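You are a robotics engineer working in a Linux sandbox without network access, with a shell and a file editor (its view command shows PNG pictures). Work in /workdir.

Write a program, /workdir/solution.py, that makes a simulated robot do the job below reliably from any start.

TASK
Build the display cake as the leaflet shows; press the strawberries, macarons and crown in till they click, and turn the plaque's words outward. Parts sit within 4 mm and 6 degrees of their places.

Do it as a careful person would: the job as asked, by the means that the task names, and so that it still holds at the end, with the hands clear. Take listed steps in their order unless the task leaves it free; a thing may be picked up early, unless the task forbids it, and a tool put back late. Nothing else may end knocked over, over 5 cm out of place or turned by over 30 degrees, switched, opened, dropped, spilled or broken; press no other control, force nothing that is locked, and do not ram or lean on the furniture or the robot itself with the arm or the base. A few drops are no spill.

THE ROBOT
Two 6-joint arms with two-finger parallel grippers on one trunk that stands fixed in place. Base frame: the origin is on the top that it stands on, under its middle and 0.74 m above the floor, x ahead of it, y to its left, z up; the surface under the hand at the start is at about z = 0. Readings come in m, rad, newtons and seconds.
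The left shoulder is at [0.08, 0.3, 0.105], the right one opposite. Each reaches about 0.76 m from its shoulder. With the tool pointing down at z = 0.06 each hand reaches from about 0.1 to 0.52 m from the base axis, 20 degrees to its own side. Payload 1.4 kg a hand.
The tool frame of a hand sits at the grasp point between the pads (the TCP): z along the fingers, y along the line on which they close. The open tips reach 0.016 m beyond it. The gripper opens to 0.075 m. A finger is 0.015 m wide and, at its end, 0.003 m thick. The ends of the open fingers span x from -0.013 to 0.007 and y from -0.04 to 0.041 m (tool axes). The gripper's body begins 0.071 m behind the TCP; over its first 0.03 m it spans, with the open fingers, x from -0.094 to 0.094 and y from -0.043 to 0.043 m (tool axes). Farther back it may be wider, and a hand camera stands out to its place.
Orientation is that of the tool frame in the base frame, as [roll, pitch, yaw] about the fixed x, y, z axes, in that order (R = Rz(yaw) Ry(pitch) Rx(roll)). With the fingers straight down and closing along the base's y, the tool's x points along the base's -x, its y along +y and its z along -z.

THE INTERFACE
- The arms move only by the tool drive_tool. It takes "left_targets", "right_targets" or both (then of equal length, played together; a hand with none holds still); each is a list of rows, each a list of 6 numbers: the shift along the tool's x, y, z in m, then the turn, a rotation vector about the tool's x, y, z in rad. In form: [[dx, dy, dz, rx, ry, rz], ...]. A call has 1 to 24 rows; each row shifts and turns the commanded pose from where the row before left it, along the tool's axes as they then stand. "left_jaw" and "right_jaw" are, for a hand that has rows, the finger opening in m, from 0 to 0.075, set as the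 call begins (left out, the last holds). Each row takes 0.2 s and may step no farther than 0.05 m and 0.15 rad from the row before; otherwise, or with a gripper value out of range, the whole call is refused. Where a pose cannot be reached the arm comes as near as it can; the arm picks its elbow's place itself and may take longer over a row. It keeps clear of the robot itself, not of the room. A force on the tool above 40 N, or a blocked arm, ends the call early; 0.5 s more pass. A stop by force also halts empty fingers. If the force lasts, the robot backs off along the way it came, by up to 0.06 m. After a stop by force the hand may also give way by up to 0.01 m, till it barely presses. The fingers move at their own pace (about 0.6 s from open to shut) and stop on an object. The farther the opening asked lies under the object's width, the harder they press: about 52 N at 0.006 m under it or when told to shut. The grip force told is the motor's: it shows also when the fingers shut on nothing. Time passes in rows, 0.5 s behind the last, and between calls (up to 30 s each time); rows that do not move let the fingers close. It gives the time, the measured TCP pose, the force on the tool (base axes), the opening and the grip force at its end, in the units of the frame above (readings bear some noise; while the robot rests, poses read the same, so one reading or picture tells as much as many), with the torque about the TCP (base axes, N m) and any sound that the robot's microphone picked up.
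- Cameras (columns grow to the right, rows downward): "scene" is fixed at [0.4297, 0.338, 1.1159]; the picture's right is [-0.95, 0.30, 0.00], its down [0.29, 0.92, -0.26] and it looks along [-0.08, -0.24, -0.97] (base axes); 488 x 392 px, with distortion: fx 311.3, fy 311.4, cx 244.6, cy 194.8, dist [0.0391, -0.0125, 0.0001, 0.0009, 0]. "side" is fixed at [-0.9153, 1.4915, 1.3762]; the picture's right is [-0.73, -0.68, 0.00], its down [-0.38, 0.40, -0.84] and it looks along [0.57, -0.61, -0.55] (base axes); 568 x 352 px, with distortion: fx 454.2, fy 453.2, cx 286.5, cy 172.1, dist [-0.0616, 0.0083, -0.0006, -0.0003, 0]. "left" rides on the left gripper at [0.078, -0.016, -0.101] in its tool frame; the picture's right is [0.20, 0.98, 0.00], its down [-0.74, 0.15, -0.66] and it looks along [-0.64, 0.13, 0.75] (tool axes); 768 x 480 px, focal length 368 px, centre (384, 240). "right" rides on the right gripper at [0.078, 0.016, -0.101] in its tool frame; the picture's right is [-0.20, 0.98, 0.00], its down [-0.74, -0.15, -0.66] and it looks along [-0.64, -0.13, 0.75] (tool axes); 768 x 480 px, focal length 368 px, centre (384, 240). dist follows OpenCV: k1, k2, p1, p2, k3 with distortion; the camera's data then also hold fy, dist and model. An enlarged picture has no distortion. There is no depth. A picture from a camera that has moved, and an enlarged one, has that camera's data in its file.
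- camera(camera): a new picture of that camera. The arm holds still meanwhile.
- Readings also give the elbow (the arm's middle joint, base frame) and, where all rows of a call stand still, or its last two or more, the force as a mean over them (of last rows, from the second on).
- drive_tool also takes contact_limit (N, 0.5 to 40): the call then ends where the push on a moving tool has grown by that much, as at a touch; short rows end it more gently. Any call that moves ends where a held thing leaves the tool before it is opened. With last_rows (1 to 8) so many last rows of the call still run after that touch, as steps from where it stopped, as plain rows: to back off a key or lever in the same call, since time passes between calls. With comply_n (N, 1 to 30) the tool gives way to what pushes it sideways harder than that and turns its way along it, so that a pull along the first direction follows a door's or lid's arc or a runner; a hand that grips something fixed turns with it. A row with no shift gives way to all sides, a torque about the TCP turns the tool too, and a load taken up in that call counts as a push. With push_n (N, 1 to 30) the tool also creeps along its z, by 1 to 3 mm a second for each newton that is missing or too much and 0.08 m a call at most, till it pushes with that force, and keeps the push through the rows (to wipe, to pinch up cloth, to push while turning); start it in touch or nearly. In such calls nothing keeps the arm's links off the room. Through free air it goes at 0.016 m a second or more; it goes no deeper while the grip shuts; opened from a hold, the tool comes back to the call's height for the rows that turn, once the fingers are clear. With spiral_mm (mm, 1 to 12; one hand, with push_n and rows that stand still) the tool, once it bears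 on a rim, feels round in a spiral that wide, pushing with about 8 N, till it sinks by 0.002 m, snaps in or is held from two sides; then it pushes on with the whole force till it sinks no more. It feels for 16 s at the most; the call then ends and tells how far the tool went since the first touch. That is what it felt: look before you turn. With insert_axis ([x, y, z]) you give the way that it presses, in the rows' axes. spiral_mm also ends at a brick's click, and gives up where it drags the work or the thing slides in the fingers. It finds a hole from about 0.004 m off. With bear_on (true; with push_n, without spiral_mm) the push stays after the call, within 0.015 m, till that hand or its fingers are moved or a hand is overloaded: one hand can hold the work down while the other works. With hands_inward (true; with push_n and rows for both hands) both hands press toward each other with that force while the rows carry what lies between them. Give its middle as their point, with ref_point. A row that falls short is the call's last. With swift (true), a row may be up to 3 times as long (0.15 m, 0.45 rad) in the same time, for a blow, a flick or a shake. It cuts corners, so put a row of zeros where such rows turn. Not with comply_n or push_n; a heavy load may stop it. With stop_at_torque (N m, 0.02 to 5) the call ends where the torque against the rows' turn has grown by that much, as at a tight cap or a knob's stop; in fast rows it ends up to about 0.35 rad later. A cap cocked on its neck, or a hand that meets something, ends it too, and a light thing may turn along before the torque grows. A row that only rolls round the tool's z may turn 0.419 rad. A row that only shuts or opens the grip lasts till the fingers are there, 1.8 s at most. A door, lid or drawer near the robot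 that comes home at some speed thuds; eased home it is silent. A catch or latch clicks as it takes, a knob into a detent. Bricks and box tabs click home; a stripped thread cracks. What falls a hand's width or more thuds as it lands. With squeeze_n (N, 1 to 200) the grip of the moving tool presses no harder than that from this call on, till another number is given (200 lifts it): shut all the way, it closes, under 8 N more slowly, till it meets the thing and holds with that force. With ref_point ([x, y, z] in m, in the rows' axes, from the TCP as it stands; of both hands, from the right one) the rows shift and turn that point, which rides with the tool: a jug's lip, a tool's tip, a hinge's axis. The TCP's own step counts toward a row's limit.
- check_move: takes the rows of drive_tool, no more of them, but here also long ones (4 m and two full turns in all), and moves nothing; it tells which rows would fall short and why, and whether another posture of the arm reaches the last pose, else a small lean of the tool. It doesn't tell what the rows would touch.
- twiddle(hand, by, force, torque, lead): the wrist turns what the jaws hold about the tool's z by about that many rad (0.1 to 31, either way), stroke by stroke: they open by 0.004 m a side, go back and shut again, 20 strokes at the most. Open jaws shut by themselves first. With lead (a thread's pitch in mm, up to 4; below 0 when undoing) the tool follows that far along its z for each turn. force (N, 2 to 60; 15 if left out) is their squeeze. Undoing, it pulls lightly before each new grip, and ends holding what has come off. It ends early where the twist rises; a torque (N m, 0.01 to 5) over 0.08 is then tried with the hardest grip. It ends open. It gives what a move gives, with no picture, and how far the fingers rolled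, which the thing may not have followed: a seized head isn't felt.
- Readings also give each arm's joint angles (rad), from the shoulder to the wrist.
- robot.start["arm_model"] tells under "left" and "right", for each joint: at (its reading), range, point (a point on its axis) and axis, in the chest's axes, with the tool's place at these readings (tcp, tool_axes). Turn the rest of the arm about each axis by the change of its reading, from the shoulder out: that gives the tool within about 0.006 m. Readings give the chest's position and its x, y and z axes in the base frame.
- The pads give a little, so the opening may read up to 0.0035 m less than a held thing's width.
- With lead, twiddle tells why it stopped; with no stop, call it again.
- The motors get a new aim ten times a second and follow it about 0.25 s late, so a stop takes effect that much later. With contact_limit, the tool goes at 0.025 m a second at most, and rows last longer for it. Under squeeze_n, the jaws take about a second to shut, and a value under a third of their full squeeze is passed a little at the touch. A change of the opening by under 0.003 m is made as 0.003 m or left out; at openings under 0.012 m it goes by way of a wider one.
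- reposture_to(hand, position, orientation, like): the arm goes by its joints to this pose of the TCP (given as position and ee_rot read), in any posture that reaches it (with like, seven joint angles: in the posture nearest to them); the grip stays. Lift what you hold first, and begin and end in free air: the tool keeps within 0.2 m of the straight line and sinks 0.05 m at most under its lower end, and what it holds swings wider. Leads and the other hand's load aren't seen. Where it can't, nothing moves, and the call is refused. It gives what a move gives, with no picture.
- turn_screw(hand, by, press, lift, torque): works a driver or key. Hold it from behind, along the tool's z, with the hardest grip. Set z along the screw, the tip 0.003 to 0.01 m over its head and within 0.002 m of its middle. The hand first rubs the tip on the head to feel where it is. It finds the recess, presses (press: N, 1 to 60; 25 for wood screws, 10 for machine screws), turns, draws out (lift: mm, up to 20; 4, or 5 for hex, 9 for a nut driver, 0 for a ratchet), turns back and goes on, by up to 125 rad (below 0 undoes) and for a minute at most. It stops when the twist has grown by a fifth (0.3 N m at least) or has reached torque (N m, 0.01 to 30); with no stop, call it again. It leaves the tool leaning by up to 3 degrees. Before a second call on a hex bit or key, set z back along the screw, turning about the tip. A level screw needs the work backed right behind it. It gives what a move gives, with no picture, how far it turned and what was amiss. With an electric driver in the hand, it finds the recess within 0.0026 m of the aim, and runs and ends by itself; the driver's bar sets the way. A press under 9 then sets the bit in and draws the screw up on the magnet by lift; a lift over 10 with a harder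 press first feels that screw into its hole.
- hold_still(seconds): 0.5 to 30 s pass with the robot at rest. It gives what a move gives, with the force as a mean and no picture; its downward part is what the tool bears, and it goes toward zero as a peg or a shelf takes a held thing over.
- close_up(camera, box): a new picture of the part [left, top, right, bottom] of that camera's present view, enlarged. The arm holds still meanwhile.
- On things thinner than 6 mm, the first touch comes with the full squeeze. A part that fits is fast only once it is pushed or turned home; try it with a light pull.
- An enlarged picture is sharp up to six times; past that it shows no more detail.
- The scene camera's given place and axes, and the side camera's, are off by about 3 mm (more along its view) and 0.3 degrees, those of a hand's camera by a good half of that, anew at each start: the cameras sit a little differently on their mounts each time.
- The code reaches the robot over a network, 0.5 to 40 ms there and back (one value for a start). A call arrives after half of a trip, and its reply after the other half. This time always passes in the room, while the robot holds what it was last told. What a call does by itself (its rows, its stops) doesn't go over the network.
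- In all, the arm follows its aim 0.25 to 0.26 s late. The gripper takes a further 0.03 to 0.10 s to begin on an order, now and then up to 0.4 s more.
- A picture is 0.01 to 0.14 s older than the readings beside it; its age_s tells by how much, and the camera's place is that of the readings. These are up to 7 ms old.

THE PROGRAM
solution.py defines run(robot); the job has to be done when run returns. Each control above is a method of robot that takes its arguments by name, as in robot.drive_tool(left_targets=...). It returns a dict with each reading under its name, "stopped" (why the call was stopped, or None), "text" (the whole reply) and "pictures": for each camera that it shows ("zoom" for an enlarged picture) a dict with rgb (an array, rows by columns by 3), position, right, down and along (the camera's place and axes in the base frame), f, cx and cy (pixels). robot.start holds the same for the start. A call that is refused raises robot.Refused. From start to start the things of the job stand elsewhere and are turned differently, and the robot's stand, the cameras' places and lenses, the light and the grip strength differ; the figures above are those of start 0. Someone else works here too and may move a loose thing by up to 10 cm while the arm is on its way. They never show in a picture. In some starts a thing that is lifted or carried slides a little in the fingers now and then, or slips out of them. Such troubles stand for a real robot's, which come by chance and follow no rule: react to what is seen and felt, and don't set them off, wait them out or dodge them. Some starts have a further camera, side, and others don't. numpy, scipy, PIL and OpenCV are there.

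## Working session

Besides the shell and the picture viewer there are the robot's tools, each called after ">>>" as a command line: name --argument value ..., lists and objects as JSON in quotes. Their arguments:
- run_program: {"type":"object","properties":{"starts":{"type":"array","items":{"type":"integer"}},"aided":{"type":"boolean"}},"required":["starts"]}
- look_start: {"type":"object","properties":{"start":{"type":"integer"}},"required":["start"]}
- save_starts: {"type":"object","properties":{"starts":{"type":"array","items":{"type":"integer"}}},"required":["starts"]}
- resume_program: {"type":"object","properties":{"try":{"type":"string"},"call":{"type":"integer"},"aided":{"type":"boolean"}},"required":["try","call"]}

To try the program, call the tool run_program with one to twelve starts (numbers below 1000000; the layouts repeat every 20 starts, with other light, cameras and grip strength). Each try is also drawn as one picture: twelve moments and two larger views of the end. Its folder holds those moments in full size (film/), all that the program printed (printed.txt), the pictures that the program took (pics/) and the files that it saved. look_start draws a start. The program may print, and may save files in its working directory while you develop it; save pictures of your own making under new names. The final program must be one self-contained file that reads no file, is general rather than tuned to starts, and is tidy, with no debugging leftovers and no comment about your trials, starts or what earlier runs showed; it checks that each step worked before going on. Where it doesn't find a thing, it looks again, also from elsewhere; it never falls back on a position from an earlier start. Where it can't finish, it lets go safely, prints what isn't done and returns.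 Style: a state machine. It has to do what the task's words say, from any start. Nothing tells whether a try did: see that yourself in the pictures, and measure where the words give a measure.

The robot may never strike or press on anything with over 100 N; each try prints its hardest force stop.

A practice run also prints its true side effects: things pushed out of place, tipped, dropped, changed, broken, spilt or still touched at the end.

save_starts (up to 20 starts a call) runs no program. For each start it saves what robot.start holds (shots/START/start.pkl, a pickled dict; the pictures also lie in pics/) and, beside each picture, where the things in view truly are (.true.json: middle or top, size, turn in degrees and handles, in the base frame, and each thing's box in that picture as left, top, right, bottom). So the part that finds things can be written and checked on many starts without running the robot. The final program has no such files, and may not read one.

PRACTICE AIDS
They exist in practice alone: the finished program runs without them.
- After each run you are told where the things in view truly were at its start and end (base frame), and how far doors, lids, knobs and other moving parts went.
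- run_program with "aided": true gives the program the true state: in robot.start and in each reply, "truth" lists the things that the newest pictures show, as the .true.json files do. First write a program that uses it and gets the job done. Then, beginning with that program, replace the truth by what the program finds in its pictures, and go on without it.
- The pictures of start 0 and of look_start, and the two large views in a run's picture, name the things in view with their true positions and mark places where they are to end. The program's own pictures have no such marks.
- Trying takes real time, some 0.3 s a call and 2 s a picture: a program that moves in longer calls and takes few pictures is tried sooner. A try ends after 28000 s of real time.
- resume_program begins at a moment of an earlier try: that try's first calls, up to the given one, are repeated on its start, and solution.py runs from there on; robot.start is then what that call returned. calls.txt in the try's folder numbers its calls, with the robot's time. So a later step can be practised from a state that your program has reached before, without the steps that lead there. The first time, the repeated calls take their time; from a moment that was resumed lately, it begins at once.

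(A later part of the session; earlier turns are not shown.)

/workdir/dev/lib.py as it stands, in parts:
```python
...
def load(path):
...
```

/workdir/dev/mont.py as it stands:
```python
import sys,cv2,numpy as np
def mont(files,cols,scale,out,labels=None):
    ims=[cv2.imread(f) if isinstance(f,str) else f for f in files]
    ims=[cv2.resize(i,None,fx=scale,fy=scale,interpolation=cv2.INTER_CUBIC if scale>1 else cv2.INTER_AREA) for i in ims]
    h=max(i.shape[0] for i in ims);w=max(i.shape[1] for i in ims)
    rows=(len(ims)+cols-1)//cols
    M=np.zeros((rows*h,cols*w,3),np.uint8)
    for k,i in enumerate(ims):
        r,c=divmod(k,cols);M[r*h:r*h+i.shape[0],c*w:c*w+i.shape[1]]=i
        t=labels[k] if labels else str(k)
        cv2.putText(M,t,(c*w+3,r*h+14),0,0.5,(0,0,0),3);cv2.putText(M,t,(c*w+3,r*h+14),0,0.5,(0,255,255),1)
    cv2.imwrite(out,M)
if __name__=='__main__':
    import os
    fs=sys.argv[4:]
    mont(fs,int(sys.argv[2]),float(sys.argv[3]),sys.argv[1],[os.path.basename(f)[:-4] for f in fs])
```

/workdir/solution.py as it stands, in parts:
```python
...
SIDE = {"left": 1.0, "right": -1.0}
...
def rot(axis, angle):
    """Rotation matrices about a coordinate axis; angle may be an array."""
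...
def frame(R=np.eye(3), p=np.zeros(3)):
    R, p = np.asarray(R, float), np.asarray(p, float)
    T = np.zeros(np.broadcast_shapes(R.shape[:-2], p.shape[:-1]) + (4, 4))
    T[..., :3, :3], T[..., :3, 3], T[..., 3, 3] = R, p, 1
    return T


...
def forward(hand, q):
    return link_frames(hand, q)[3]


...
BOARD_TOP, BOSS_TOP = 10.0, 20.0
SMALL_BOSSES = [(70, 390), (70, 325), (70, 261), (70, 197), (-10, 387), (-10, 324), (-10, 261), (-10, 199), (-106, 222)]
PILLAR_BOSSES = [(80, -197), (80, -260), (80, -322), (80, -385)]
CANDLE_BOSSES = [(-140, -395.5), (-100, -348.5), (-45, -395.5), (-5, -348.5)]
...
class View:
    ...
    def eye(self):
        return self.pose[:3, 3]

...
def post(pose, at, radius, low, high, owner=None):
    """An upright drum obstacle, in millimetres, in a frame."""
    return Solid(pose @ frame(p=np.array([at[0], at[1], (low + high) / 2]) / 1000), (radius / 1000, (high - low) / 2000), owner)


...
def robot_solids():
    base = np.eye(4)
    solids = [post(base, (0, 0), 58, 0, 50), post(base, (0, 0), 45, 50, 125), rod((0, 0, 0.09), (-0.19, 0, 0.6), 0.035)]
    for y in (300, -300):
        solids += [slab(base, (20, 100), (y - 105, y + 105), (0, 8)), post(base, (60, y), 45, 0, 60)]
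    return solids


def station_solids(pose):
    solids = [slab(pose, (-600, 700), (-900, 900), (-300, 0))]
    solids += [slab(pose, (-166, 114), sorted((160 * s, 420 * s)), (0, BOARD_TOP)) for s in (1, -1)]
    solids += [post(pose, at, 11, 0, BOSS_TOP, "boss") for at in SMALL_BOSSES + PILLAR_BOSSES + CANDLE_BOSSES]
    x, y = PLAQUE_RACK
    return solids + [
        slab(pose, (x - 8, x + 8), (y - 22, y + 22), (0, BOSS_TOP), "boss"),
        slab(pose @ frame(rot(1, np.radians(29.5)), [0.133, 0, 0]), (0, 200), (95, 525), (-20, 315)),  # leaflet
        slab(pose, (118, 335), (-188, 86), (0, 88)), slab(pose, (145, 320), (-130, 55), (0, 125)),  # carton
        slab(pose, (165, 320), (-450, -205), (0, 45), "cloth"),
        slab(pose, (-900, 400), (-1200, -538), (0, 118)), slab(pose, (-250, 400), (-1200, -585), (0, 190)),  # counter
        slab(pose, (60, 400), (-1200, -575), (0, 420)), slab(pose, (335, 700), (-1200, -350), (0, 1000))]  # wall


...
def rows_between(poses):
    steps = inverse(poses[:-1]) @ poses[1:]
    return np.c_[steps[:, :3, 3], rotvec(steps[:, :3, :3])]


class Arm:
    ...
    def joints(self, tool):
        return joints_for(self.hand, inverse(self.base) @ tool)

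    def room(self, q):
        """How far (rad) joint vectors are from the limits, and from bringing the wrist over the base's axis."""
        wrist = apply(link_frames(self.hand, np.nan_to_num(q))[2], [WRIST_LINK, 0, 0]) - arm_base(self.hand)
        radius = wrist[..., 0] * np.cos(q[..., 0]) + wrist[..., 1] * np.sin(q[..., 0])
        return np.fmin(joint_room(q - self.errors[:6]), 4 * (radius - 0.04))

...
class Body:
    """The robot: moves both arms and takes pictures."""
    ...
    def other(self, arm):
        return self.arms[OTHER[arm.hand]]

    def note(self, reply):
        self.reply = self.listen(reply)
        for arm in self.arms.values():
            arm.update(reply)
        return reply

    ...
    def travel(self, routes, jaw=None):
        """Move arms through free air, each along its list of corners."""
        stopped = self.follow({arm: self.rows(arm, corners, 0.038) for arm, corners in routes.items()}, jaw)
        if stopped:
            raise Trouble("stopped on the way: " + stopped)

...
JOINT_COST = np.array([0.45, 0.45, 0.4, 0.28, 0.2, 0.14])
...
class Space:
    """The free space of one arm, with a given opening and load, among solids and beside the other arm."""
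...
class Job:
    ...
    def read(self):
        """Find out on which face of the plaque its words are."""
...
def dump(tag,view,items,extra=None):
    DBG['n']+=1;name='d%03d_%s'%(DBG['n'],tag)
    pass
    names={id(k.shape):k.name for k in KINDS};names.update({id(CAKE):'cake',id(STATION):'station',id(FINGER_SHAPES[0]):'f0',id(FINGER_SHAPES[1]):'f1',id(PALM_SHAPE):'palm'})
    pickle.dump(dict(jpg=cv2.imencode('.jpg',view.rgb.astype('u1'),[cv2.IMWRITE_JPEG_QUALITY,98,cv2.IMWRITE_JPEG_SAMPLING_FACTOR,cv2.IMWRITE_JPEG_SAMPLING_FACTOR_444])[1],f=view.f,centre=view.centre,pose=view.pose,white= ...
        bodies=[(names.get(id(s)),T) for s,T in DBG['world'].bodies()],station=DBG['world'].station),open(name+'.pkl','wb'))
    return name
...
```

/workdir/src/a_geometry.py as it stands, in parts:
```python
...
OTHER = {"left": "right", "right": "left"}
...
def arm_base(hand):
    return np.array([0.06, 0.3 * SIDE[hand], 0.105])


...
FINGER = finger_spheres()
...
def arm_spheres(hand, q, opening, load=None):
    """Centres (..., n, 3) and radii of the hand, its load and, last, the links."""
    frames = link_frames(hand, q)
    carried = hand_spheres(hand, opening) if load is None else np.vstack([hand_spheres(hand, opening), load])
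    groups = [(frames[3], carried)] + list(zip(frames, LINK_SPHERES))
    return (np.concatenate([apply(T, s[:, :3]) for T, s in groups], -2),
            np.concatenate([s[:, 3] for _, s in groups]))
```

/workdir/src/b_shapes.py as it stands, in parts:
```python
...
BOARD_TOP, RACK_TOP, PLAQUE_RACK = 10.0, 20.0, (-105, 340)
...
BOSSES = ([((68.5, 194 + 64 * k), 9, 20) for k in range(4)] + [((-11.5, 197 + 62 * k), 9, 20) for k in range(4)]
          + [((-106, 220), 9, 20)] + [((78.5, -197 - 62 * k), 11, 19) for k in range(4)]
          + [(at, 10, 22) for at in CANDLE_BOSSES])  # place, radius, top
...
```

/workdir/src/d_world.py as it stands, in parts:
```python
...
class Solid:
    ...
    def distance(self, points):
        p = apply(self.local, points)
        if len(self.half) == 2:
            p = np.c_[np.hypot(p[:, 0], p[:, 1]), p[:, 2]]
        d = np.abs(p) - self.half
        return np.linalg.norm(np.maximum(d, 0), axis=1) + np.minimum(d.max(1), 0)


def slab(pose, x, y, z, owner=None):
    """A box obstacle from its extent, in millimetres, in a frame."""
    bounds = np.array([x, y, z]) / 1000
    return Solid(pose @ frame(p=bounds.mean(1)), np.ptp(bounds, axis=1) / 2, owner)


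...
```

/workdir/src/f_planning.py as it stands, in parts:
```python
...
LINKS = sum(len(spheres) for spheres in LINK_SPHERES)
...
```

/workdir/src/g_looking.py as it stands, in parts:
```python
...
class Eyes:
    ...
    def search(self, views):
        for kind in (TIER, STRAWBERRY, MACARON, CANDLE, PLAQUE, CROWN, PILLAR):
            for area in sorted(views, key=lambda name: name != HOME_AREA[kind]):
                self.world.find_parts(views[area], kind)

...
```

```bash
cd /workdir && for f in runs/01*/log.txt; do echo $f; grep -o "t: [0-9.]* \|[a-z]* hand out of reach[^|]*" $f | grep -B1 "out of reach" | grep -v "^--" | paste - - | cut -c1-200 | head -8; done; cat runs/01*/log.txt | tr '|' '\n' | sed 's/[-0-9.]\+/N/g' | grep -v drive_tool | sort | uniq -c | sort -rn | cut -c1-220 | tail -32; cat dev/k0.py | head -60
```

```text
runs/010_start0/log.txt
runs/011_start0/log.txt
runs/012_start0/log.txt
runs/013_start0/log.txt
t: 376.0 	left hand out of reach, approached as far as the arm can: row 3 (row 3: the arm would meet the robot's body; short by 0.009 m and 0.0 rad) 
t: 376.8 	left hand out of reach, approached as far as the arm can: row 1 (row 1: the arm would meet the robot's body; short by 0.008 m and 0.017 rad) 
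t: 377.5 	left hand out of reach, approached as far as the arm can: row 1 (row 1: the arm would meet the robot's body; short by 0.004 m and 0.0 rad) 
t: 422.7 	right hand out of reach, approached as far as the arm can: row 1 (row 1: the arm would meet the robot's body; short by 0.007 m and 0.035 rad) 
t: 423.4 	right hand out of reach, approached as far as the arm can: row 1 (row 1: the arm would meet the robot's body; short by 0.01 m and 0.0 rad) 
t: 424.1 	right hand out of reach, approached as far as the arm can: row 1 (row 1: the arm would meet the robot's body; short by 0.005 m and 0.0 rad) 
t: 424.9 	right hand out of reach, approached as far as the arm can: row 1 (row 1: the arm would meet the robot's body; short by 0.005 m and 0.0 rad) 
t: 427.5 	right hand out of reach, approached as far as the arm can: row 1 (row 1: the arm would meet the robot's body; short by 0.004 m and 0.017 rad) 
runs/013_start11/log.txt
runs/013_start15/log.txt
t: 351.4 	right hand out of reach, approached as far as the arm can: row 9 (row 9: the arm would meet the other arm; short by 0.007 m and 0.017 rad) 
t: 353.0 	right hand out of reach, approached as far as the arm can: row 1 (row 1: the arm would meet the other arm; short by 0.009 m and 0.035 rad) 
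t: 353.7 	right hand out of reach, approached as far as the arm can: row 1 (row 1: the arm would meet the other arm; short by 0.007 m and 0.017 rad) 
t: 354.6 	right hand out of reach, approached as far as the arm can: row 2 (row 2: the arm would meet the other arm; short by 0.005 m and 0.0 rad) 
t: 355.4 	right hand out of reach, approached as far as the arm can: row 1 (row 1: the arm would meet the other arm; short by 0.004 m and 0.017 rad) 
t: 358.3 	right hand out of reach, approached as far as the arm can: row 1 (row 1: the arm would meet the other arm; short by 0.017 m and 0.07 rad) 
t: 413.4 	right hand out of reach, approached as far as the arm can: row 5 (row 5: the arm is stretched; short by 0.021 m and 0.052 rad) 
t: 420.9 	right hand out of reach, approached as far as the arm can: row 12 (row 12: the arm is stretched; short by 0.006 m and 0.017 rad) 
runs/013_start6/log.txt
   2011  right_moment: [N, N, N] 
   2011  right_grip_width: N 
   2011  right_force: [N, N, N] 
   2011  left_position: [N, N, N] 
   2011  left_moment: [N, N, N] 
   2011  left_grip_width: N 
   2011  left_force: [N, N, N] 
   2011  left_finger_force: N 
   2008  right_finger_force: N 
   1303  right joints allow a turn about the tool's z of: [N, N]
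    671  left joints allow a turn about the tool's z of: [N, N]
    167  right_mean force: [N, N, N] 
    167  left_mean force: [N, N, N] 
     18  right joints allow a turn about the tool's z of: [N, N] 
     17  stops so far: N
     13  left joints allow a turn about the tool's z of: [N, N] 
      9  heard: snap
      8  right hand out of reach, approached as far as the arm can: row N (row N: the arm would meet the robot's body; short by N m and N rad) 
      6  right hand out of reach, approached as far as the arm can: row N (row N: the arm would meet the other arm; short by N m and N rad) 
      4 hold_still {'seconds': N}
      3  right_finger_force: N
      3  left hand out of reach, approached as far as the arm can: row N (row N: the arm would meet the robot's body; short by N m and N rad) 
      2 reposture_to {'hand': 'left', 'position': [npNfloatN(N), npNfloatN(N), npNfloatN(N)], 'orientation': [npNfloatN(N), npNfloatN(N), npNfloatN(N)]}
      2  stops so far: N, the hardest at N N
      2  right hand out of reach, approached as far as the arm can: row N (row N: the arm is stretched; short by N m and N rad) 
      2  heard: thud, thud
      1  stops so far: N, the hardest at N N 
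      1  stops so far: N 
      1  stopped in row N (right hand): the force on the tool passed its limit at N N (the readings are from after the stop); the commanded pose is now the measured one
      1  stopped in row N (left hand): the arm was blocked (hand on something outside); the commanded pose is now the measured one
      1  heard: thud
      1  heard: pop
import numpy as np, pickle, time, cv2
from scipy.spatial.transform import Rotation as Rot
np.set_printoptions(precision=4,suppress=True,linewidth=200)
SIDE={'left':1.0,'right':-1.0}
def rot(axis,a):
    a=np.asarray(a,float);c,s=np.cos(a),np.sin(a)
    i,j=(axis+1)%3,(axis+2)%3
    R=np.zeros(a.shape+(3,3));R[...,axis,axis]=1;R[...,i,i]=c;R[...,j,j]=c;R[...,i,j]=-s;R[...,j,i]=s
    return R
def frame(R,p):
    R=np.asarray(R,float);p=np.asarray(p,float)
    T=np.zeros(np.broadcast_shapes(R.shape[:-2],p.shape[:-1])+(4,4));T[...,:3,:3]=R;T[...,:3,3]=p;T[...,3,3]=1
    return T
R0=np.array([[0,0,1.],[0,1,0],[-1,0,0]])
WR=np.array([-0.044,0,-0.1663])
def fk(h,q):
    q=np.asarray(q,float)
    A=rot(2,q[...,0]);p=np.array([0.06,0.3*SIDE[h],0.105])+A@[0.02,0,0]
    p=p+A@rot(1,q[...,1])@[0,0,0.264]
    p=p+A@rot(1,q[...,1]+q[...,2]-np.pi/2)@[0.245,0,0.06]
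    B=A@rot(1,q[...,1]+q[...,2]+q[...,3]-np.pi/2)
    p=p+B@[0.074,0,0]
    R=B@rot(2,q[...,4])@rot(0,q[...,5])@R0
    return frame(R,p-R@WR)
def ik(h,T):
    R=T[...,:3,:3];W=T[...,:3,3]+R@WR-[0.06,0.3*SIDE[h],0.105]
    a1=np.arctan2(W[...,1],W[...,0]);M=rot(2,-a1)@R@R0.T
    a5=np.arcsin(np.clip(M[...,1,0],-1,1));phi=np.arctan2(-M[...,2,0],M[...,0,0]);a6=np.arctan2(-M[...,1,2],M[...,1,1])
    r=np.hypot(W[...,0],W[...,1])-0.02-0.074*np.cos(phi);z=W[...,2]+0.074*np.sin(phi)
    L1,L2=0.264,np.hypot(0.245,0.06)
    c=(r*r+z*z-L1*L1-L2*L2)/(2*L1*L2);e=np.arccos(np.clip(c,-1,1))
    q2=np.arctan2(r,z)-np.arctan2(L2*np.sin(e),L1+L2*np.cos(e));q3=e+np.arctan2(0.06,0.245)
    return np.stack([a1,q2,q3,phi-q2-q3+np.pi/2,a5,a6],-1)
def joints(r,h):
    j=r[h+'_joint angles'];s=SIDE[h]
    return np.array([-s*j[0],j[1],j[3],j[4],s*(j[5]-np.pi/2),-s*j[6]])
def tool(r,h): return frame(Rot.from_euler('xyz',r[h+'_ee_rot']).as_matrix(),r[h+'_position'])
def rows_of(Ts):
    out=[]
    for A,B in zip(Ts[:-1],Ts[1:]):
        D=np.linalg.inv(A)@B
        out.append([*map(float,D[:3,3]),*map(float,Rot.from_matrix(D[:3,:3]).as_rotvec())])
    return out
def jpath(h,q0,q1,nmin=1):
    for n in range(nmin,200):
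        Ts=fk(h,np.linspace(q0,q1,n+1));R=np.array(rows_of(Ts))
        if np.linalg.norm(R[:,:3],axis=1).max()<0.045 and np.linalg.norm(R[:,3:],axis=1).max()<0.14: return R.tolist()
class Bot:
    def __init__(s,robot):
        s.robot=robot;s.r=robot.start;s.q={h:joints(s.r,h) for h in SIDE}
    def goq(s,jaw=None,**t):
        n=max(len(jpath(h,s.q[h],np.array(q,float))) for h,q in t.items())
        rows={h:jpath(h,s.q[h],np.array(q,float),n) for h,q in t.items()}
        for i in range(0,n,24):
            kw={h+'_targets':v[i:i+24] for h,v in rows.items()}
            if jaw is not None: kw.update({h+'_jaw':jaw for h in rows})
            s.r=s.robot.drive_tool(**kw)
            if s.r['stopped'] or 'reach' in s.r['text']: print('STOP',s.r['text'])
        for h,q in t.items():
            s.q[h]=np.array(q,float); print(h,'t',s.r['t'],'qerr',joints(s.r,h)-s.q[h],'perr',(tool(s.r,h)-fk(h,q))[:3,3])
```

```bash
cd /workdir && cat > dev/ed.py <<'E'
def sub(f,a,b,n=1):
    f=[x for x in __import__('glob').glob('/workdir/src/%s_*.py'%f)][0] if len(f)==1 else f
    s=open(f).read();assert s.count(a)>=1,(f,a);assert n==0 or s.count(a)==n,(f,a,s.count(a));open(f,'w').write(s.replace(a,b))
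def between(f,a,b,new):
    f=[x for x in __import__('glob').glob('/workdir/src/%s_*.py'%f)][0] if len(f)==1 else f
    s=open(f).read();assert s.count(a)==1,(a,s.count(a));i=s.index(a);j=s.index(b,i+1) if b else len(s);open(f,'w').write(s[:i]+new+s[j:])
E
python3 - <<'E'
exec(open('dev/ed.py').read())
sub('d','''    solids += [post(pose, at, 11, 0, BOSS_TOP, "boss") for at in SMALL_BOSSES + PILLAR_BOSSES + CANDLE_BOSSES]''','''    solids += [post(pose, at, radius, 0, top) for at, radius, top in BOSSES]''')
sub('d','''(0, BOSS_TOP), "boss"),''','''(0, RACK_TOP)),''')
E
cat > dev/x_self.py <<'E'

import pickle,re
def run(robot):
    body=Body(robot);L,R=body.arms['left'],body.arms['right'];rng=np.random.default_rng(0);out=[]
    solids=robot_solids()+[post(np.eye(4),(60,y),40,0,140) for y in (300,-300)][:0]
    safe=np.array([0,-0.1,1.3,0.6,0,0.])
    body.travel({L:[safe],R:[safe]},0.04)
    def gaps(arm,q,other):
        sp=Space(arm,solids+[post(np.eye(4),(60,-300*SIDE[arm.hand]),40,0,140)],arm.width,None,body.other(arm));return sp.gaps(q,0.06)
    def probe(arm,count,centre,rad):
        n=0;t=0
        while n<count and t<40:
            t+=1
            T=frame(Rotation.from_quat(rng.normal(size=(6000,4))).as_matrix(),centre+rng.uniform(-1,1,(6000,3))*rad)
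            q=arm.joints(T);q=q[(arm.room(q)>0.05)&(T[:,2,3]>0.01)&(T[:,2,2]<0.2)]
            g=gaps(arm,q,0)
            for goal in q[(g<0)&(g>-0.006)][:12]:
                near=goal+rng.normal(size=(300,6))*0.05/JOINT_COST;gn=gaps(arm,near,0);near=near[gn>=0.0399]
                if not len(near): continue
                pre=near[np.argmin(np.linalg.norm((near-goal)*JOINT_COST,axis=1))];pre=goal+1.4*(pre-goal)
                if gaps(arm,np.linspace(arm.command,pre,30),0).min()<0.0399: continue
                path=np.vstack([np.linspace(arm.command,pre,9),np.linspace(pre,goal,17)[1:]])
                try: r=robot.check_move(**{arm.hand+'_targets':rows_between(forward(arm.hand,path)).tolist()})
                except robot.Refused as e: print(e);continue
                out.append((arm.hand,path,body.other(arm).read.copy(),arm.width,body.other(arm).width,r['text']));n+=1
        print(n,out[-1][-1][:400])
    probe(L,200,np.array([0.2,0.3,0.08]),np.array([0.12,0.2,0.08]))
    probe(R,60,np.array([0.2,-0.3,0.2]),np.array([0.15,0.2,0.2]))
    probe(R,80,np.array([0.05,-0.05,0.15]),np.array([0.15,0.15,0.15]))
    body.travel({L:[np.array([1.2,-0.9,1.9,1.0,0,0])]})
    probe(R,120,np.array([0.17,0.22,0.1]),np.array([0.1,0.12,0.1]))
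    for T in (frame(rot(2,-1.2)@rot(1,1.9),[0.3,0,0.3]),frame(rot(2,-1.0)@rot(1,2.3)@rot(2,1.0),[0.3,0,0.25]),frame(rot(2,-1.4)@rot(1,1.6)@rot(2,-1.3),[0.3,0,0.3])):
        q=L.joints(T);print(q)
        body.travel({R:[safe-[0.5,0,0,0,0,0]]},0.03);body.travel({L:[safe,q]},0.015)
        probe(R,70,T[:3,3]-0.05*T[:3,2],np.array([0.12,0.12,0.1]))
    body.travel({L:[safe]})
    pickle.dump(out,open('self.pkl','wb'))
    for k in range(4):
        print('before',(R.read-R.command+R.lead)*1000)
        goal=R.read+rng.normal(size=6)*0.03*(k>1);T=forward('right',goal)
        r=body.note(robot.reposture_to(hand='right',position=T[:3,3].tolist(),orientation=Rotation.from_matrix(T[:3,:3]).as_euler('xyz').tolist(),like=body.reply['right_joint angles']))
        print(r['t'],r['stopped'],(R.read-goal)*1000,r['text'][-200:])
        R.command,R.lead=goal,np.zeros(6)
        for d in (0.2,-0.2):
            body.travel({R:[safe+d]});print('  after',((R.read-R.command+R.lead)*1000).round(1))
E
cat src/*.py dev/x_self.py > solution.py; python3 -c "import solution"
```

```text
(no output)
```

>>> run_program --starts '[0]' --aided true

```text
start 0: the program ran to its end; ended at 114 s after 711 calls; force stops 0; side effects: none; picture: runs/014_start0/film.png
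truly, at the start (base frame, m): display cake middle [0.334, 0.028, 0.039], turned -97.0 degrees; cake pillar middle [0.529, -0.27, 0.009], turned 85.0 degrees; cake pillar middle [0.429, -0.25, 0.046], turned -112.0 degrees; cake pillar middle [0.391, -0.392, 0.046], turned 78.0 degrees; cake pillar middle [0.374, -0.239, 0.046], turned -36.0 degrees; upper tier middle [0.259, -0.208, 0.051], turned -57.0 degrees; model candle middle [0.362, -0.322, 0.039], turned -94.0 degrees; model candle middle [0.224, -0.359, 0.039], turned -94.0 degrees; greeting plaque middle [0.312, 0.372, 0.03], turned -94.0 degrees; model strawberry middle [0.275, 0.383, 0.023], turned -105.0 degrees; model macaron middle [0.469, 0.374, 0.025], turned -84.0 degrees; model strawberry middle [0.21, 0.339, 0.014], turned -156.0 degrees; model macaron middle [0.39, 0.156, 0.018], turned -130.0 degrees; model strawberry middle [0.3, 0.295, 0.024], turned -151.0 degrees; model macaron middle [0.454, 0.298, 0.025], turned 102.0 degrees; model strawberry middle [0.42, 0.537, 0.014], turned 9.0 degrees
truly, at the end (base frame, m): display cake middle [0.334, 0.028, 0.039], turned -97.0 degrees; cake pillar middle [0.529, -0.27, 0.009], turned 85.0 degrees; cake pillar middle [0.429, -0.25, 0.046], turned -112.0 degrees; cake pillar middle [0.391, -0.392, 0.046], turned 78.0 degrees; cake pillar middle [0.374, -0.239, 0.046], turned -36.0 degrees; upper tier middle [0.259, -0.208, 0.051], turned -57.0 degrees; model candle middle [0.224, -0.359, 0.039], turned -94.0 degrees; greeting plaque middle [0.312, 0.372, 0.03], turned -94.0 degrees; model strawberry middle [0.275, 0.383, 0.023], turned -105.0 degrees; model macaron middle [0.469, 0.374, 0.025], turned -84.0 degrees; model strawberry middle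 [0.21, 0.339, 0.014], turned -156.0 degrees; model macaron middle [0.39, 0.156, 0.018], turned -130.0 degrees; model strawberry middle [0.3, 0.295, 0.024], turned -151.0 degrees; model macaron middle [0.454, 0.298, 0.025], turned 102.0 degrees; model strawberry middle [0.42, 0.537, 0.014], turned 9.0 degrees; model macaron middle [0.476, 0.213, 0.027], turned -94.0 degrees
urned by [0.209, -0.017, 0.157] rad about the base axes)
62 every row is in reach
84 every row is in reach
122 right hand would fall short: row 20, 21, 22, 23, 24 (row 20: the arm would meet the other arm; short by 0.01 m and 0.035 rad; no clear posture reaches the last pose from here; it does with the tool turned by [-0.122, 0.227, 0.07] rad about the base axes)
[-0.7247279  -0.31307252  1.86023323  0.39046412 -0.4478276   0.16486007]
70 every row is in reach
[-0.98964192 -0.17330316  1.73269537  0.74063445 -0.00772401  1.00690148]
74 every row is in reach
[-0.47159708 -0.22117733  2.20081619 -0.36012244 -0.9278333  -1.26099711]
70 every row is in reach
before [-4.14015066 11.89668406 -5.52195062 -4.45133185  6.11608968  4.1836514 ]
81.1 None [ 1.40292432  1.42631956 -3.18372453  1.74414276 -1.32623995  0.71850488]  angles: [-0.504, -0.098, 0.0, 1.286, 0.593, 1.564, 0.005]
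right_elbow: [0.0549, -0.297, 0.3678]
chest position: [0.0001, 0.0001, 0.105]
chest axes: [[1.0, 0.0, 0.0], [0.0, 1.0, 0.0], [0.0, 0.0, 1.0]]
  after [ 0.4 -1.3 -4.8  2.9 -0.4  2.2]
  after [ -8.  -10.6   8.3  -1.6   1.3  -0.9]
before [ -7.99291862 -10.55422339   8.31577636  -1.55760521   1.26474054
  -0.94254877]
89.0 None [-1.49471685 -0.50908389  0.02743019 -1.86257321 -4.40141265  0.52387998]  angles: [-0.213, -0.311, 0.0, 1.107, 0.389, 1.773, -0.204]
right_elbow: [0.001, -0.2872, 0.356]
chest position: [0.0001, 0.0001, 0.105]
chest axes: [[1.0, 0.0, 0.0], [0.0, 1.0, 0.0], [0.0, 0.0, 1.0]]
  after [-3.5 -0.   3.4 -5.5  0.5 -1.2]
  after [ -7.1  -1.8 -13.6   8.   -2.    0.2]
before [ -7.14372969  -1.77722559 -13.62055285   7.99431821  -1.97955847
   0.19962997]
97.7 None [  5.921395     4.00993851 -11.08888176  15.21389884   2.61404688
   6.53091587] ngles: [-0.237, -0.342, 0.0, 1.096, 0.389, 1.789, -0.218]
right_elbow: [-0.0071, -0.2841, 0.354]
chest position: [0.0001, 0.0001, 0.105]
chest axes: [[1.0, 0.0, 0.0], [0.0, 1.0, 0.0], [0.0, 0.0, 1.0]]
  after [-5.1 -5.3  6.6 -5.1  5.1  0.1]
  after [  7.5  -9.    4.8  -0.4 -10.7  -6.9]
before [  7.54955731  -9.00895135   4.76838645  -0.38413625 -10.65886268
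  -6.94324522]
106.5 None [ 6.5387714   7.69019918  4.0204104  -5.79521202 -9.65861372  2.90723712] angles: [-0.19, -0.323, 0.0, 1.091, 0.41, 1.784, -0.213]
right_elbow: [-0.0029, -0.2878, 0.3552]
chest position: [0.0001, 0.0001, 0.105]
chest axes: [[1.0, 0.0, 0.0], [0.0, 1.0, 0.0], [0.0, 0.0, 1.0]]
  after [-0.5 -6.5  5.1 -4.1  1.2  4.5]
  after [ -5.6   0.6 -12.8  11.1  -0.1   1.9]
```

```bash
cd /workdir && cat > dev/t40.py <<'E'
exec(open('dev/lib.py').read())
import re,collections
O=pickle.load(open('runs/014_start0/self.pkl','rb'));nf=2*len(FINGER)
names=['finger']*nf+['palm']*12+['motor']*3+['box']+['stalk']*5+['cam']+['upper']*4+['fore']*5+['wrist']*2
DATA=[]
for hand,path,oq,w,ow,text in O:
    m=re.search(r'\(row (\d+): ([^;]*); short by ([\d.]+) m',text)
    if m: DATA.append((hand,path,oq,w,ow,int(m.group(1)),m.group(2),float(m.group(3))))
    else: DATA.append((hand,path,oq,w,ow,None,None,0))
if __name__=='__main__':
  print(collections.Counter(d[6] for d in DATA));R=collections.defaultdict(list)
  for hand,path,oq,w,ow,row,why,short in DATA:
    if row:
        P=forward(hand,path)[:,:3,3];fine=np.linspace(0,row,200);Q=np.array([np.interp(fine,np.arange(25),path[:,k]) for k in range(6)]).T
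        d=np.linalg.norm(forward(hand,Q)[:,:3,3]-P[row],axis=1);i=np.nonzero(d>=short)[0];q=Q[i[-1] if len(i) else 0]
    else: q=path[-1]
    c,r=arm_spheres(hand,q,w);oc,orr=arm_spheres(OTHER[hand],oq,ow);G={}
    g=cdist(c,oc)-r[:,None]-orr;i,j=np.unravel_index(g.argmin(),g.shape);G[names[i]+'-o'+names[j]]=g.min()
    for nm,s in zip(['foot','neck','pole','plate','base','plate','base','obase'],robot_solids()+[post(np.eye(4),(60,-300*SIDE[hand]),40,0,140)]):
        g=s.distance(c)-r;G[names[g.argmin()]+'-'+nm]=min(g.min(),G.get(names[g.argmin()]+'-'+nm,1))
    g=cdist(c[:-LINKS],np.vstack([c[-LINKS:3-LINKS],arm_base(hand)]))-r[:-LINKS,None]-0.052;i,j=np.unravel_index(g.argmin(),g.shape);G[names[i]+'-own'+('U' if j<3 else 'S')]=g.min()
    k=min(G,key=G.get);R[(k,(why or 'ok')[-10:])].append(round(G[k]*1000))
  for k in sorted(R): v=R[k];print(k,len(v),np.percentile(v,[0,50,90,100]).round())
E
python3 dev/t40.py
```

```text
Counter({None: 422, "the arm would meet the robot's body": 202, 'the arm would meet the other arm': 63})
('box-ofinger', 'ok') 2 [-4. -3. -2. -2.]
('box-owrist', 'ok') 1 [0. 0. 0. 0.]
('box-pole', 'ok') 1 [-1. -1. -1. -1.]
('cam-base', ' other arm') 2 [ 4. 10. 16. 17.]
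('cam-base', "bot's body") 7 [-2. 13. 25. 33.]
('cam-base', 'ok') 3 [-4. -3. -3. -3.]
('cam-foot', 'ok') 5 [-5. -3.  0.  0.]
('cam-neck', ' other arm') 2 [5. 6. 7. 7.]
('cam-neck', 'ok') 9 [-4. -3. -1.  1.]
('cam-obase', ' other arm') 2 [ 5.  8. 11. 12.]
('cam-obase', "bot's body") 1 [4. 4. 4. 4.]
('cam-obox', 'ok') 1 [-6. -6. -6. -6.]
('cam-ocam', 'ok') 2 [-4. -2. -1. -1.]
('cam-ofinger', ' other arm') 1 [1. 1. 1. 1.]
('cam-ofinger', 'ok') 16 [-8. -4.  1.  4.]
('cam-opalm', 'ok') 9 [-9. -5.  2.  3.]
('cam-oupper', ' other arm') 6 [-3.  6. 22. 28.]
('cam-oupper', "bot's body") 1 [1. 1. 1. 1.]
('cam-oupper', 'ok') 8 [-5. -2. -1.  0.]
('cam-ownS', "bot's body") 50 [-1.  9. 16. 34.]
('cam-ownS', 'ok') 4 [-5. -2. -1.  0.]
('cam-ownU', "bot's body") 19 [ 0.  6. 22. 29.]
('cam-ownU', 'ok') 65 [-6. -3. -1.  0.]
('cam-plate', ' other arm') 1 [5. 5. 5. 5.]
('cam-plate', "bot's body") 13 [-12.   9.  35.  45.]
('cam-plate', 'ok') 2 [-6. -4. -2. -2.]
('cam-pole', 'ok') 15 [-6. -4. -1. -1.]
('finger-base', ' other arm') 2 [15. 16. 17. 17.]
('finger-base', "bot's body") 11 [-3.  6. 11. 21.]
('finger-base', 'ok') 6 [-4. -2. -1. -1.]
('finger-foot', 'ok') 3 [-3. -2. -0.  0.]
('finger-neck', 'ok') 13 [-6. -4. -0.  0.]
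('finger-obase', ' other arm') 9 [ 6. 16. 24. 24.]
('finger-obase', "bot's body") 1 [27. 27. 27. 27.]
('finger-obox', ' other arm') 1 [-2. -2. -2. -2.]
('finger-ocam', ' other arm') 1 [-1. -1. -1. -1.]
('finger-ocam', 'ok') 6 [-6. -4. -2. -1.]
('finger-ofinger', 'ok') 110 [-9. -4.  0.  5.]
('finger-ofore', ' other arm') 1 [12. 12. 12. 12.]
('finger-opalm', 'ok') 21 [-9. -5. -2.  3.]
('finger-oupper', ' other arm') 12 [-1.  4. 12. 21.]
('finger-oupper', "bot's body") 3 [ 3. 12. 14. 14.]
('finger-oupper', 'ok') 5 [-3. -2. -1. -1.]
('finger-ownS', "bot's body") 28 [ 1. 13. 19. 38.]
('finger-owrist', ' other arm') 4 [-1.  4. 10. 12.]
('finger-plate', "bot's body") 40 [-7. 16. 37. 45.]
('finger-plate', 'ok') 18 [-6. -3.  0.  0.]
('finger-pole', 'ok') 16 [-4. -1.  0.  4.]
('fore-foot', 'ok') 1 [4. 4. 4. 4.]
('fore-neck', "bot's body") 1 [11. 11. 11. 11.]
('fore-neck', 'ok') 10 [ 5.  7.  9. 10.]
('fore-ofore', ' other arm') 3 [32. 34. 43. 45.]
('fore-opalm', 'ok') 1 [3. 3. 3. 3.]
('fore-oupper', ' other arm') 1 [18. 18. 18. 18.]
('motor-neck', 'ok') 2 [-5.  0.  5.  6.]
('motor-ofinger', 'ok') 4 [-5. -2.  3.  4.]
('motor-oupper', 'ok') 1 [1. 1. 1. 1.]
('motor-ownS', "bot's body") 7 [ 7. 10. 17. 22.]
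('motor-owrist', ' other arm') 1 [6. 6. 6. 6.]
('motor-plate', "bot's body") 1 [12. 12. 12. 12.]
('motor-plate', 'ok') 1 [-1. -1. -1. -1.]
('motor-pole', 'ok') 2 [-1. -0. -0.  0.]
('palm-base', "bot's body") 2 [21. 26. 31. 32.]
('palm-base', 'ok') 1 [0. 0. 0. 0.]
('palm-foot', 'ok') 1 [-2. -2. -2. -2.]
('palm-neck', 'ok') 3 [-5. -3. -2. -2.]
('palm-obase', ' other arm') 2 [ 9. 12. 14. 15.]
('palm-ocam', ' other arm') 1 [11. 11. 11. 11.]
('palm-ofinger', 'ok') 17 [-8. -3.  2.  4.]
('palm-opalm', 'ok') 1 [-7. -7. -7. -7.]
('palm-oupper', ' other arm') 2 [-3.  0.  3.  4.]
('palm-ownS', "bot's body") 9 [ 2.  8. 21. 32.]
('palm-owrist', ' other arm') 1 [-1. -1. -1. -1.]
('palm-plate', "bot's body") 5 [ 1.  7. 17. 17.]
('palm-plate', 'ok') 3 [-5. -5. -3. -2.]
('stalk-ofinger', 'ok') 6 [-4. -2.  1.  1.]
('stalk-pole', 'ok') 1 [-6. -6. -6. -6.]
('upper-pole', 'ok') 1 [4. 4. 4. 4.]
('wrist-foot', 'ok') 1 [9. 9. 9. 9.]
('wrist-neck', "bot's body") 1 [14. 14. 14. 14.]
('wrist-neck', 'ok') 4 [ 4.  8. 10. 10.]
('wrist-obase', 'ok') 1 [7. 7. 7. 7.]
('wrist-ofinger', ' other arm') 2 [13. 14. 15. 15.]
('wrist-ofinger', 'ok') 3 [4. 5. 7. 8.]
('wrist-ofore', ' other arm') 1 [35. 35. 35. 35.]
('wrist-oupper', ' other arm') 5 [11. 16. 23. 27.]
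('wrist-oupper', "bot's body") 1 [18. 18. 18. 18.]
('wrist-oupper', 'ok') 8 [4. 6. 9. 9.]
('wrist-owrist', 'ok') 1 [4. 4. 4. 4.]
('wrist-plate', "bot's body") 1 [19. 19. 19. 19.]
('wrist-plate', 'ok') 1 [7. 7. 7. 7.]
('wrist-pole', 'ok') 6 [4. 6. 8. 8.]
```

```bash
cd /workdir && cat > dev/t41.py <<'E'
__name__='x'
exec(open('dev/t40.py').read())
B=[];OK=[]
for hand,path,oq,w,ow,row,why,short in DATA:
    if row:
        P=forward(hand,path)[:,:3,3];fine=np.linspace(0,row,200);Q=np.array([np.interp(fine,np.arange(25),path[:,k]) for k in range(6)]).T
        d=np.linalg.norm(forward(hand,Q)[:,:3,3]-P[row],axis=1);i=np.nonzero(d>=short)[0];q=Q[i[-1] if len(i) else 0]
        if 'body' in why: B.append((hand,q,w,path[row],row))
    else: OK.append((hand,path[-1],w))
def g(hand,q,w,R,H,x=60):
    c,r=arm_spheres(hand,q,w);c,r=c[:-LINKS],r[:-LINKS]
    return min((post(np.eye(4),(x,y),R,0,H).distance(c)-r).min() for y in (300,-300))*1000
for R,H in ((50,100),(50,120),(50,140),(50,160),(60,140),(70,140),(70,160)):
    print(R,H,'boundary',np.percentile([g(*b[:3],R,H) for b in B],[0,10,50,90,97,100]).round(),'failrow',np.percentile([g(b[0],b[3],b[2],R,H) for b in B],[0,10,50,90,97,100]).round(),'ok',np.percentile([g(*b,R,H) for b in OK],[0,1,3,10]).round())
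for b in sorted(B,key=lambda b:-g(b[0],b[3],b[2],50,140))[:14]:
    c,r=arm_spheres(b[0],b[3],b[2]);d=np.hypot(c[:,0]-.06,np.abs(c[:,1])-.3)-r;d[c[:,2]-r>.16]=1;d[-LINKS:]=1;i=d.argmin();print(b[0],b[3].round(2),b[4],names[i],(c[i]*1000).round(),round(d[i]*1000))
E
python3 dev/t41.py
```

```text
50 100 boundary [-9.  6. 20. 47. 57. 63.] failrow [-12.   1.  15.  42.  51.  60.] ok [-9. -6.  2. 28.]
50 120 boundary [-9.  4. 15. 44. 54. 61.] failrow [-12.  -1.  11.  40.  50.  58.] ok [-9. -6.  2. 25.]
50 140 boundary [-9.  0. 13. 42. 54. 61.] failrow [-12.  -4.   9.  38.  50.  58.] ok [-11.  -9.  -5.  21.]
50 160 boundary [-17.  -1.  13.  39.  54.  61.] failrow [-19.  -6.   9.  36.  50.  58.] ok [-20. -10.  -6.  12.]
60 140 boundary [-19.  -9.   3.  32.  44.  51.] failrow [-22. -13.  -1.  28.  40.  48.] ok [-19. -16. -10.  14.]
70 140 boundary [-29. -17.  -6.  23.  34.  41.] failrow [-32. -21. -11.  20.  30.  38.] ok [-29. -25. -18.   4.]
70 160 boundary [-32. -20.  -7.  19.  34.  41.] failrow [-33. -25. -11.  16.  30.  38.] ok [-33. -29. -22.  -1.]
left [-1.36  0.35  2.11  1.4   0.07 -0.18] 20 finger [107. 201.  44.] 108
left [ 1.86 -0.03  2.26  1.32 -0.16 -0.68] 9 finger [ 73. 406.  58.] 105
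left [-1.17  0.69  2.18  1.43  0.71 -0.91] 16 cam [ 59. 179.  72.] 102
left [ 1.53 -0.15  2.51  1.07 -0.38 -1.44] 14 finger [ 66. 416.  63.] 101
right [ 1.37  0.56  2.26 -1.16 -0.68  1.06] 18 cam [ 96. 186.  50.] 101
right [ 1.2   0.8   1.29  0.63  0.95 -0.33] 18 finger [144. 220. 141.] 100
left [ 2.    0.16  2.47  1.28 -0.9  -1.03] 15 finger [ 64. 416.  61.] 100
right [-1.61  0.37  2.38  1.18  0.4   0.98] 21 finger [  77. -412.   23.] 100
right [-1.62 -0.16  2.44  1.11  0.12 -1.19] 19 finger [  44. -414.   87.] 100
left [ 0.95 -0.03  2.43  1.15  0.49 -1.31] 22 finger [104. 406.  80.] 99
left [-1.29 -0.01  2.37  1.19 -0.23  1.39] 23 finger [ 89. 203.  10.] 99
left [ 2.15  0.58  2.29  1.33 -0.44 -1.32] 20 finger [  3. 396.  34.] 96
right [ 1.35 -0.09  2.46  1.17 -0.21 -1.31] 14 finger [ 108. -202.   85.] 94
left [-0.82  0.06  2.3   1.44 -0.14 -1.44] 16 finger [118. 214.  93.] 94
```

```bash
cd /workdir && cat >> dev/t41.py <<'E'
print()
def parts(hand,q,w,Hb):
    c,r=arm_spheres(hand,q,w);up=(cdist(c[:-LINKS],c[-LINKS:3-LINKS])-r[:-LINKS,None]-0.052).min();c,r=c[:-LINKS],r[:-LINKS]
    return np.array([min((slab(np.eye(4),(20,100),(y-105,y+105),(0,Hb)).distance(c)-r).min() for y in (300,-300)),min((post(np.eye(4),(60,y),60,0,150).distance(c)-r).min() for y in (300,-300)),up])*1000
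for Hb in (50,60,70,80):
    F=np.array([parts(b[0],b[3],b[2],Hb) for b in B]);G=np.array([parts(*b[:3],Hb) for b in B]);K=np.array([parts(*b,Hb) for b in OK])
    for j in range(3): print(Hb,j,np.sum(F.argmin(1)==j),np.percentile(F[F.argmin(1)==j,j],[10,50,90,97,100]).round(),np.percentile(G[F.argmin(1)==j,j],[10,50,90,97,100]).round(),'ok',np.sort(K[:,j])[[0,2,5,10,20]].round())
E
python3 dev/t41.py | tail -12
```

```text
50 0 77 [-14.  -5.   5.   7.   9.] [-9. -0.  9. 10. 11.] ok [-18. -16. -11.  -8.  -4.]
50 1 119 [-16.  -7.   1.   5.  12.] [-13.  -2.   6.  10.  15.] ok [-23. -20. -19. -14.  -8.]
50 2 6 [-3. -1. -0. -0. -0.] [1. 4. 5. 5. 5.] ok [-6. -6. -6. -5. -4.]
60 0 89 [-13.  -7.   0.   3.   5.] [-9. -2.  5.  6.  7.] ok [-18. -16. -11.  -8.  -5.]
60 1 107 [-17.  -8.   1.   4.   8.] [-14.  -3.   5.   9.  10.] ok [-23. -20. -19. -14.  -8.]
60 2 6 [-3. -1. -0. -0. -0.] [1. 4. 5. 5. 5.] ok [-6. -6. -6. -5. -4.]
70 0 97 [-15. -10.  -3.  -0.   5.] [-12.  -4.   2.   5.   6.] ok [-18. -16. -12.  -9.  -5.]
70 1 99 [-17.  -8.   1.   5.   8.] [-14.  -4.   5.   9.  10.] ok [-23. -20. -19. -14.  -8.]
70 2 6 [-3. -1. -0. -0. -0.] [1. 4. 5. 5. 5.] ok [-6. -6. -6. -5. -4.]
80 0 108 [-19. -11.  -4.  -1.   5.] [-16.  -7.   1.   5.   6.] ok [-18. -16. -12.  -9.  -5.]
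80 1 88 [-17.  -8.   1.   5.   8.] [-14.  -4.   5.   9.  10.] ok [-23. -20. -19. -14.  -8.]
80 2 6 [-3. -1. -0. -0. -0.] [1. 4. 5. 5. 5.] ok [-6. -6. -6. -5. -4.]
```

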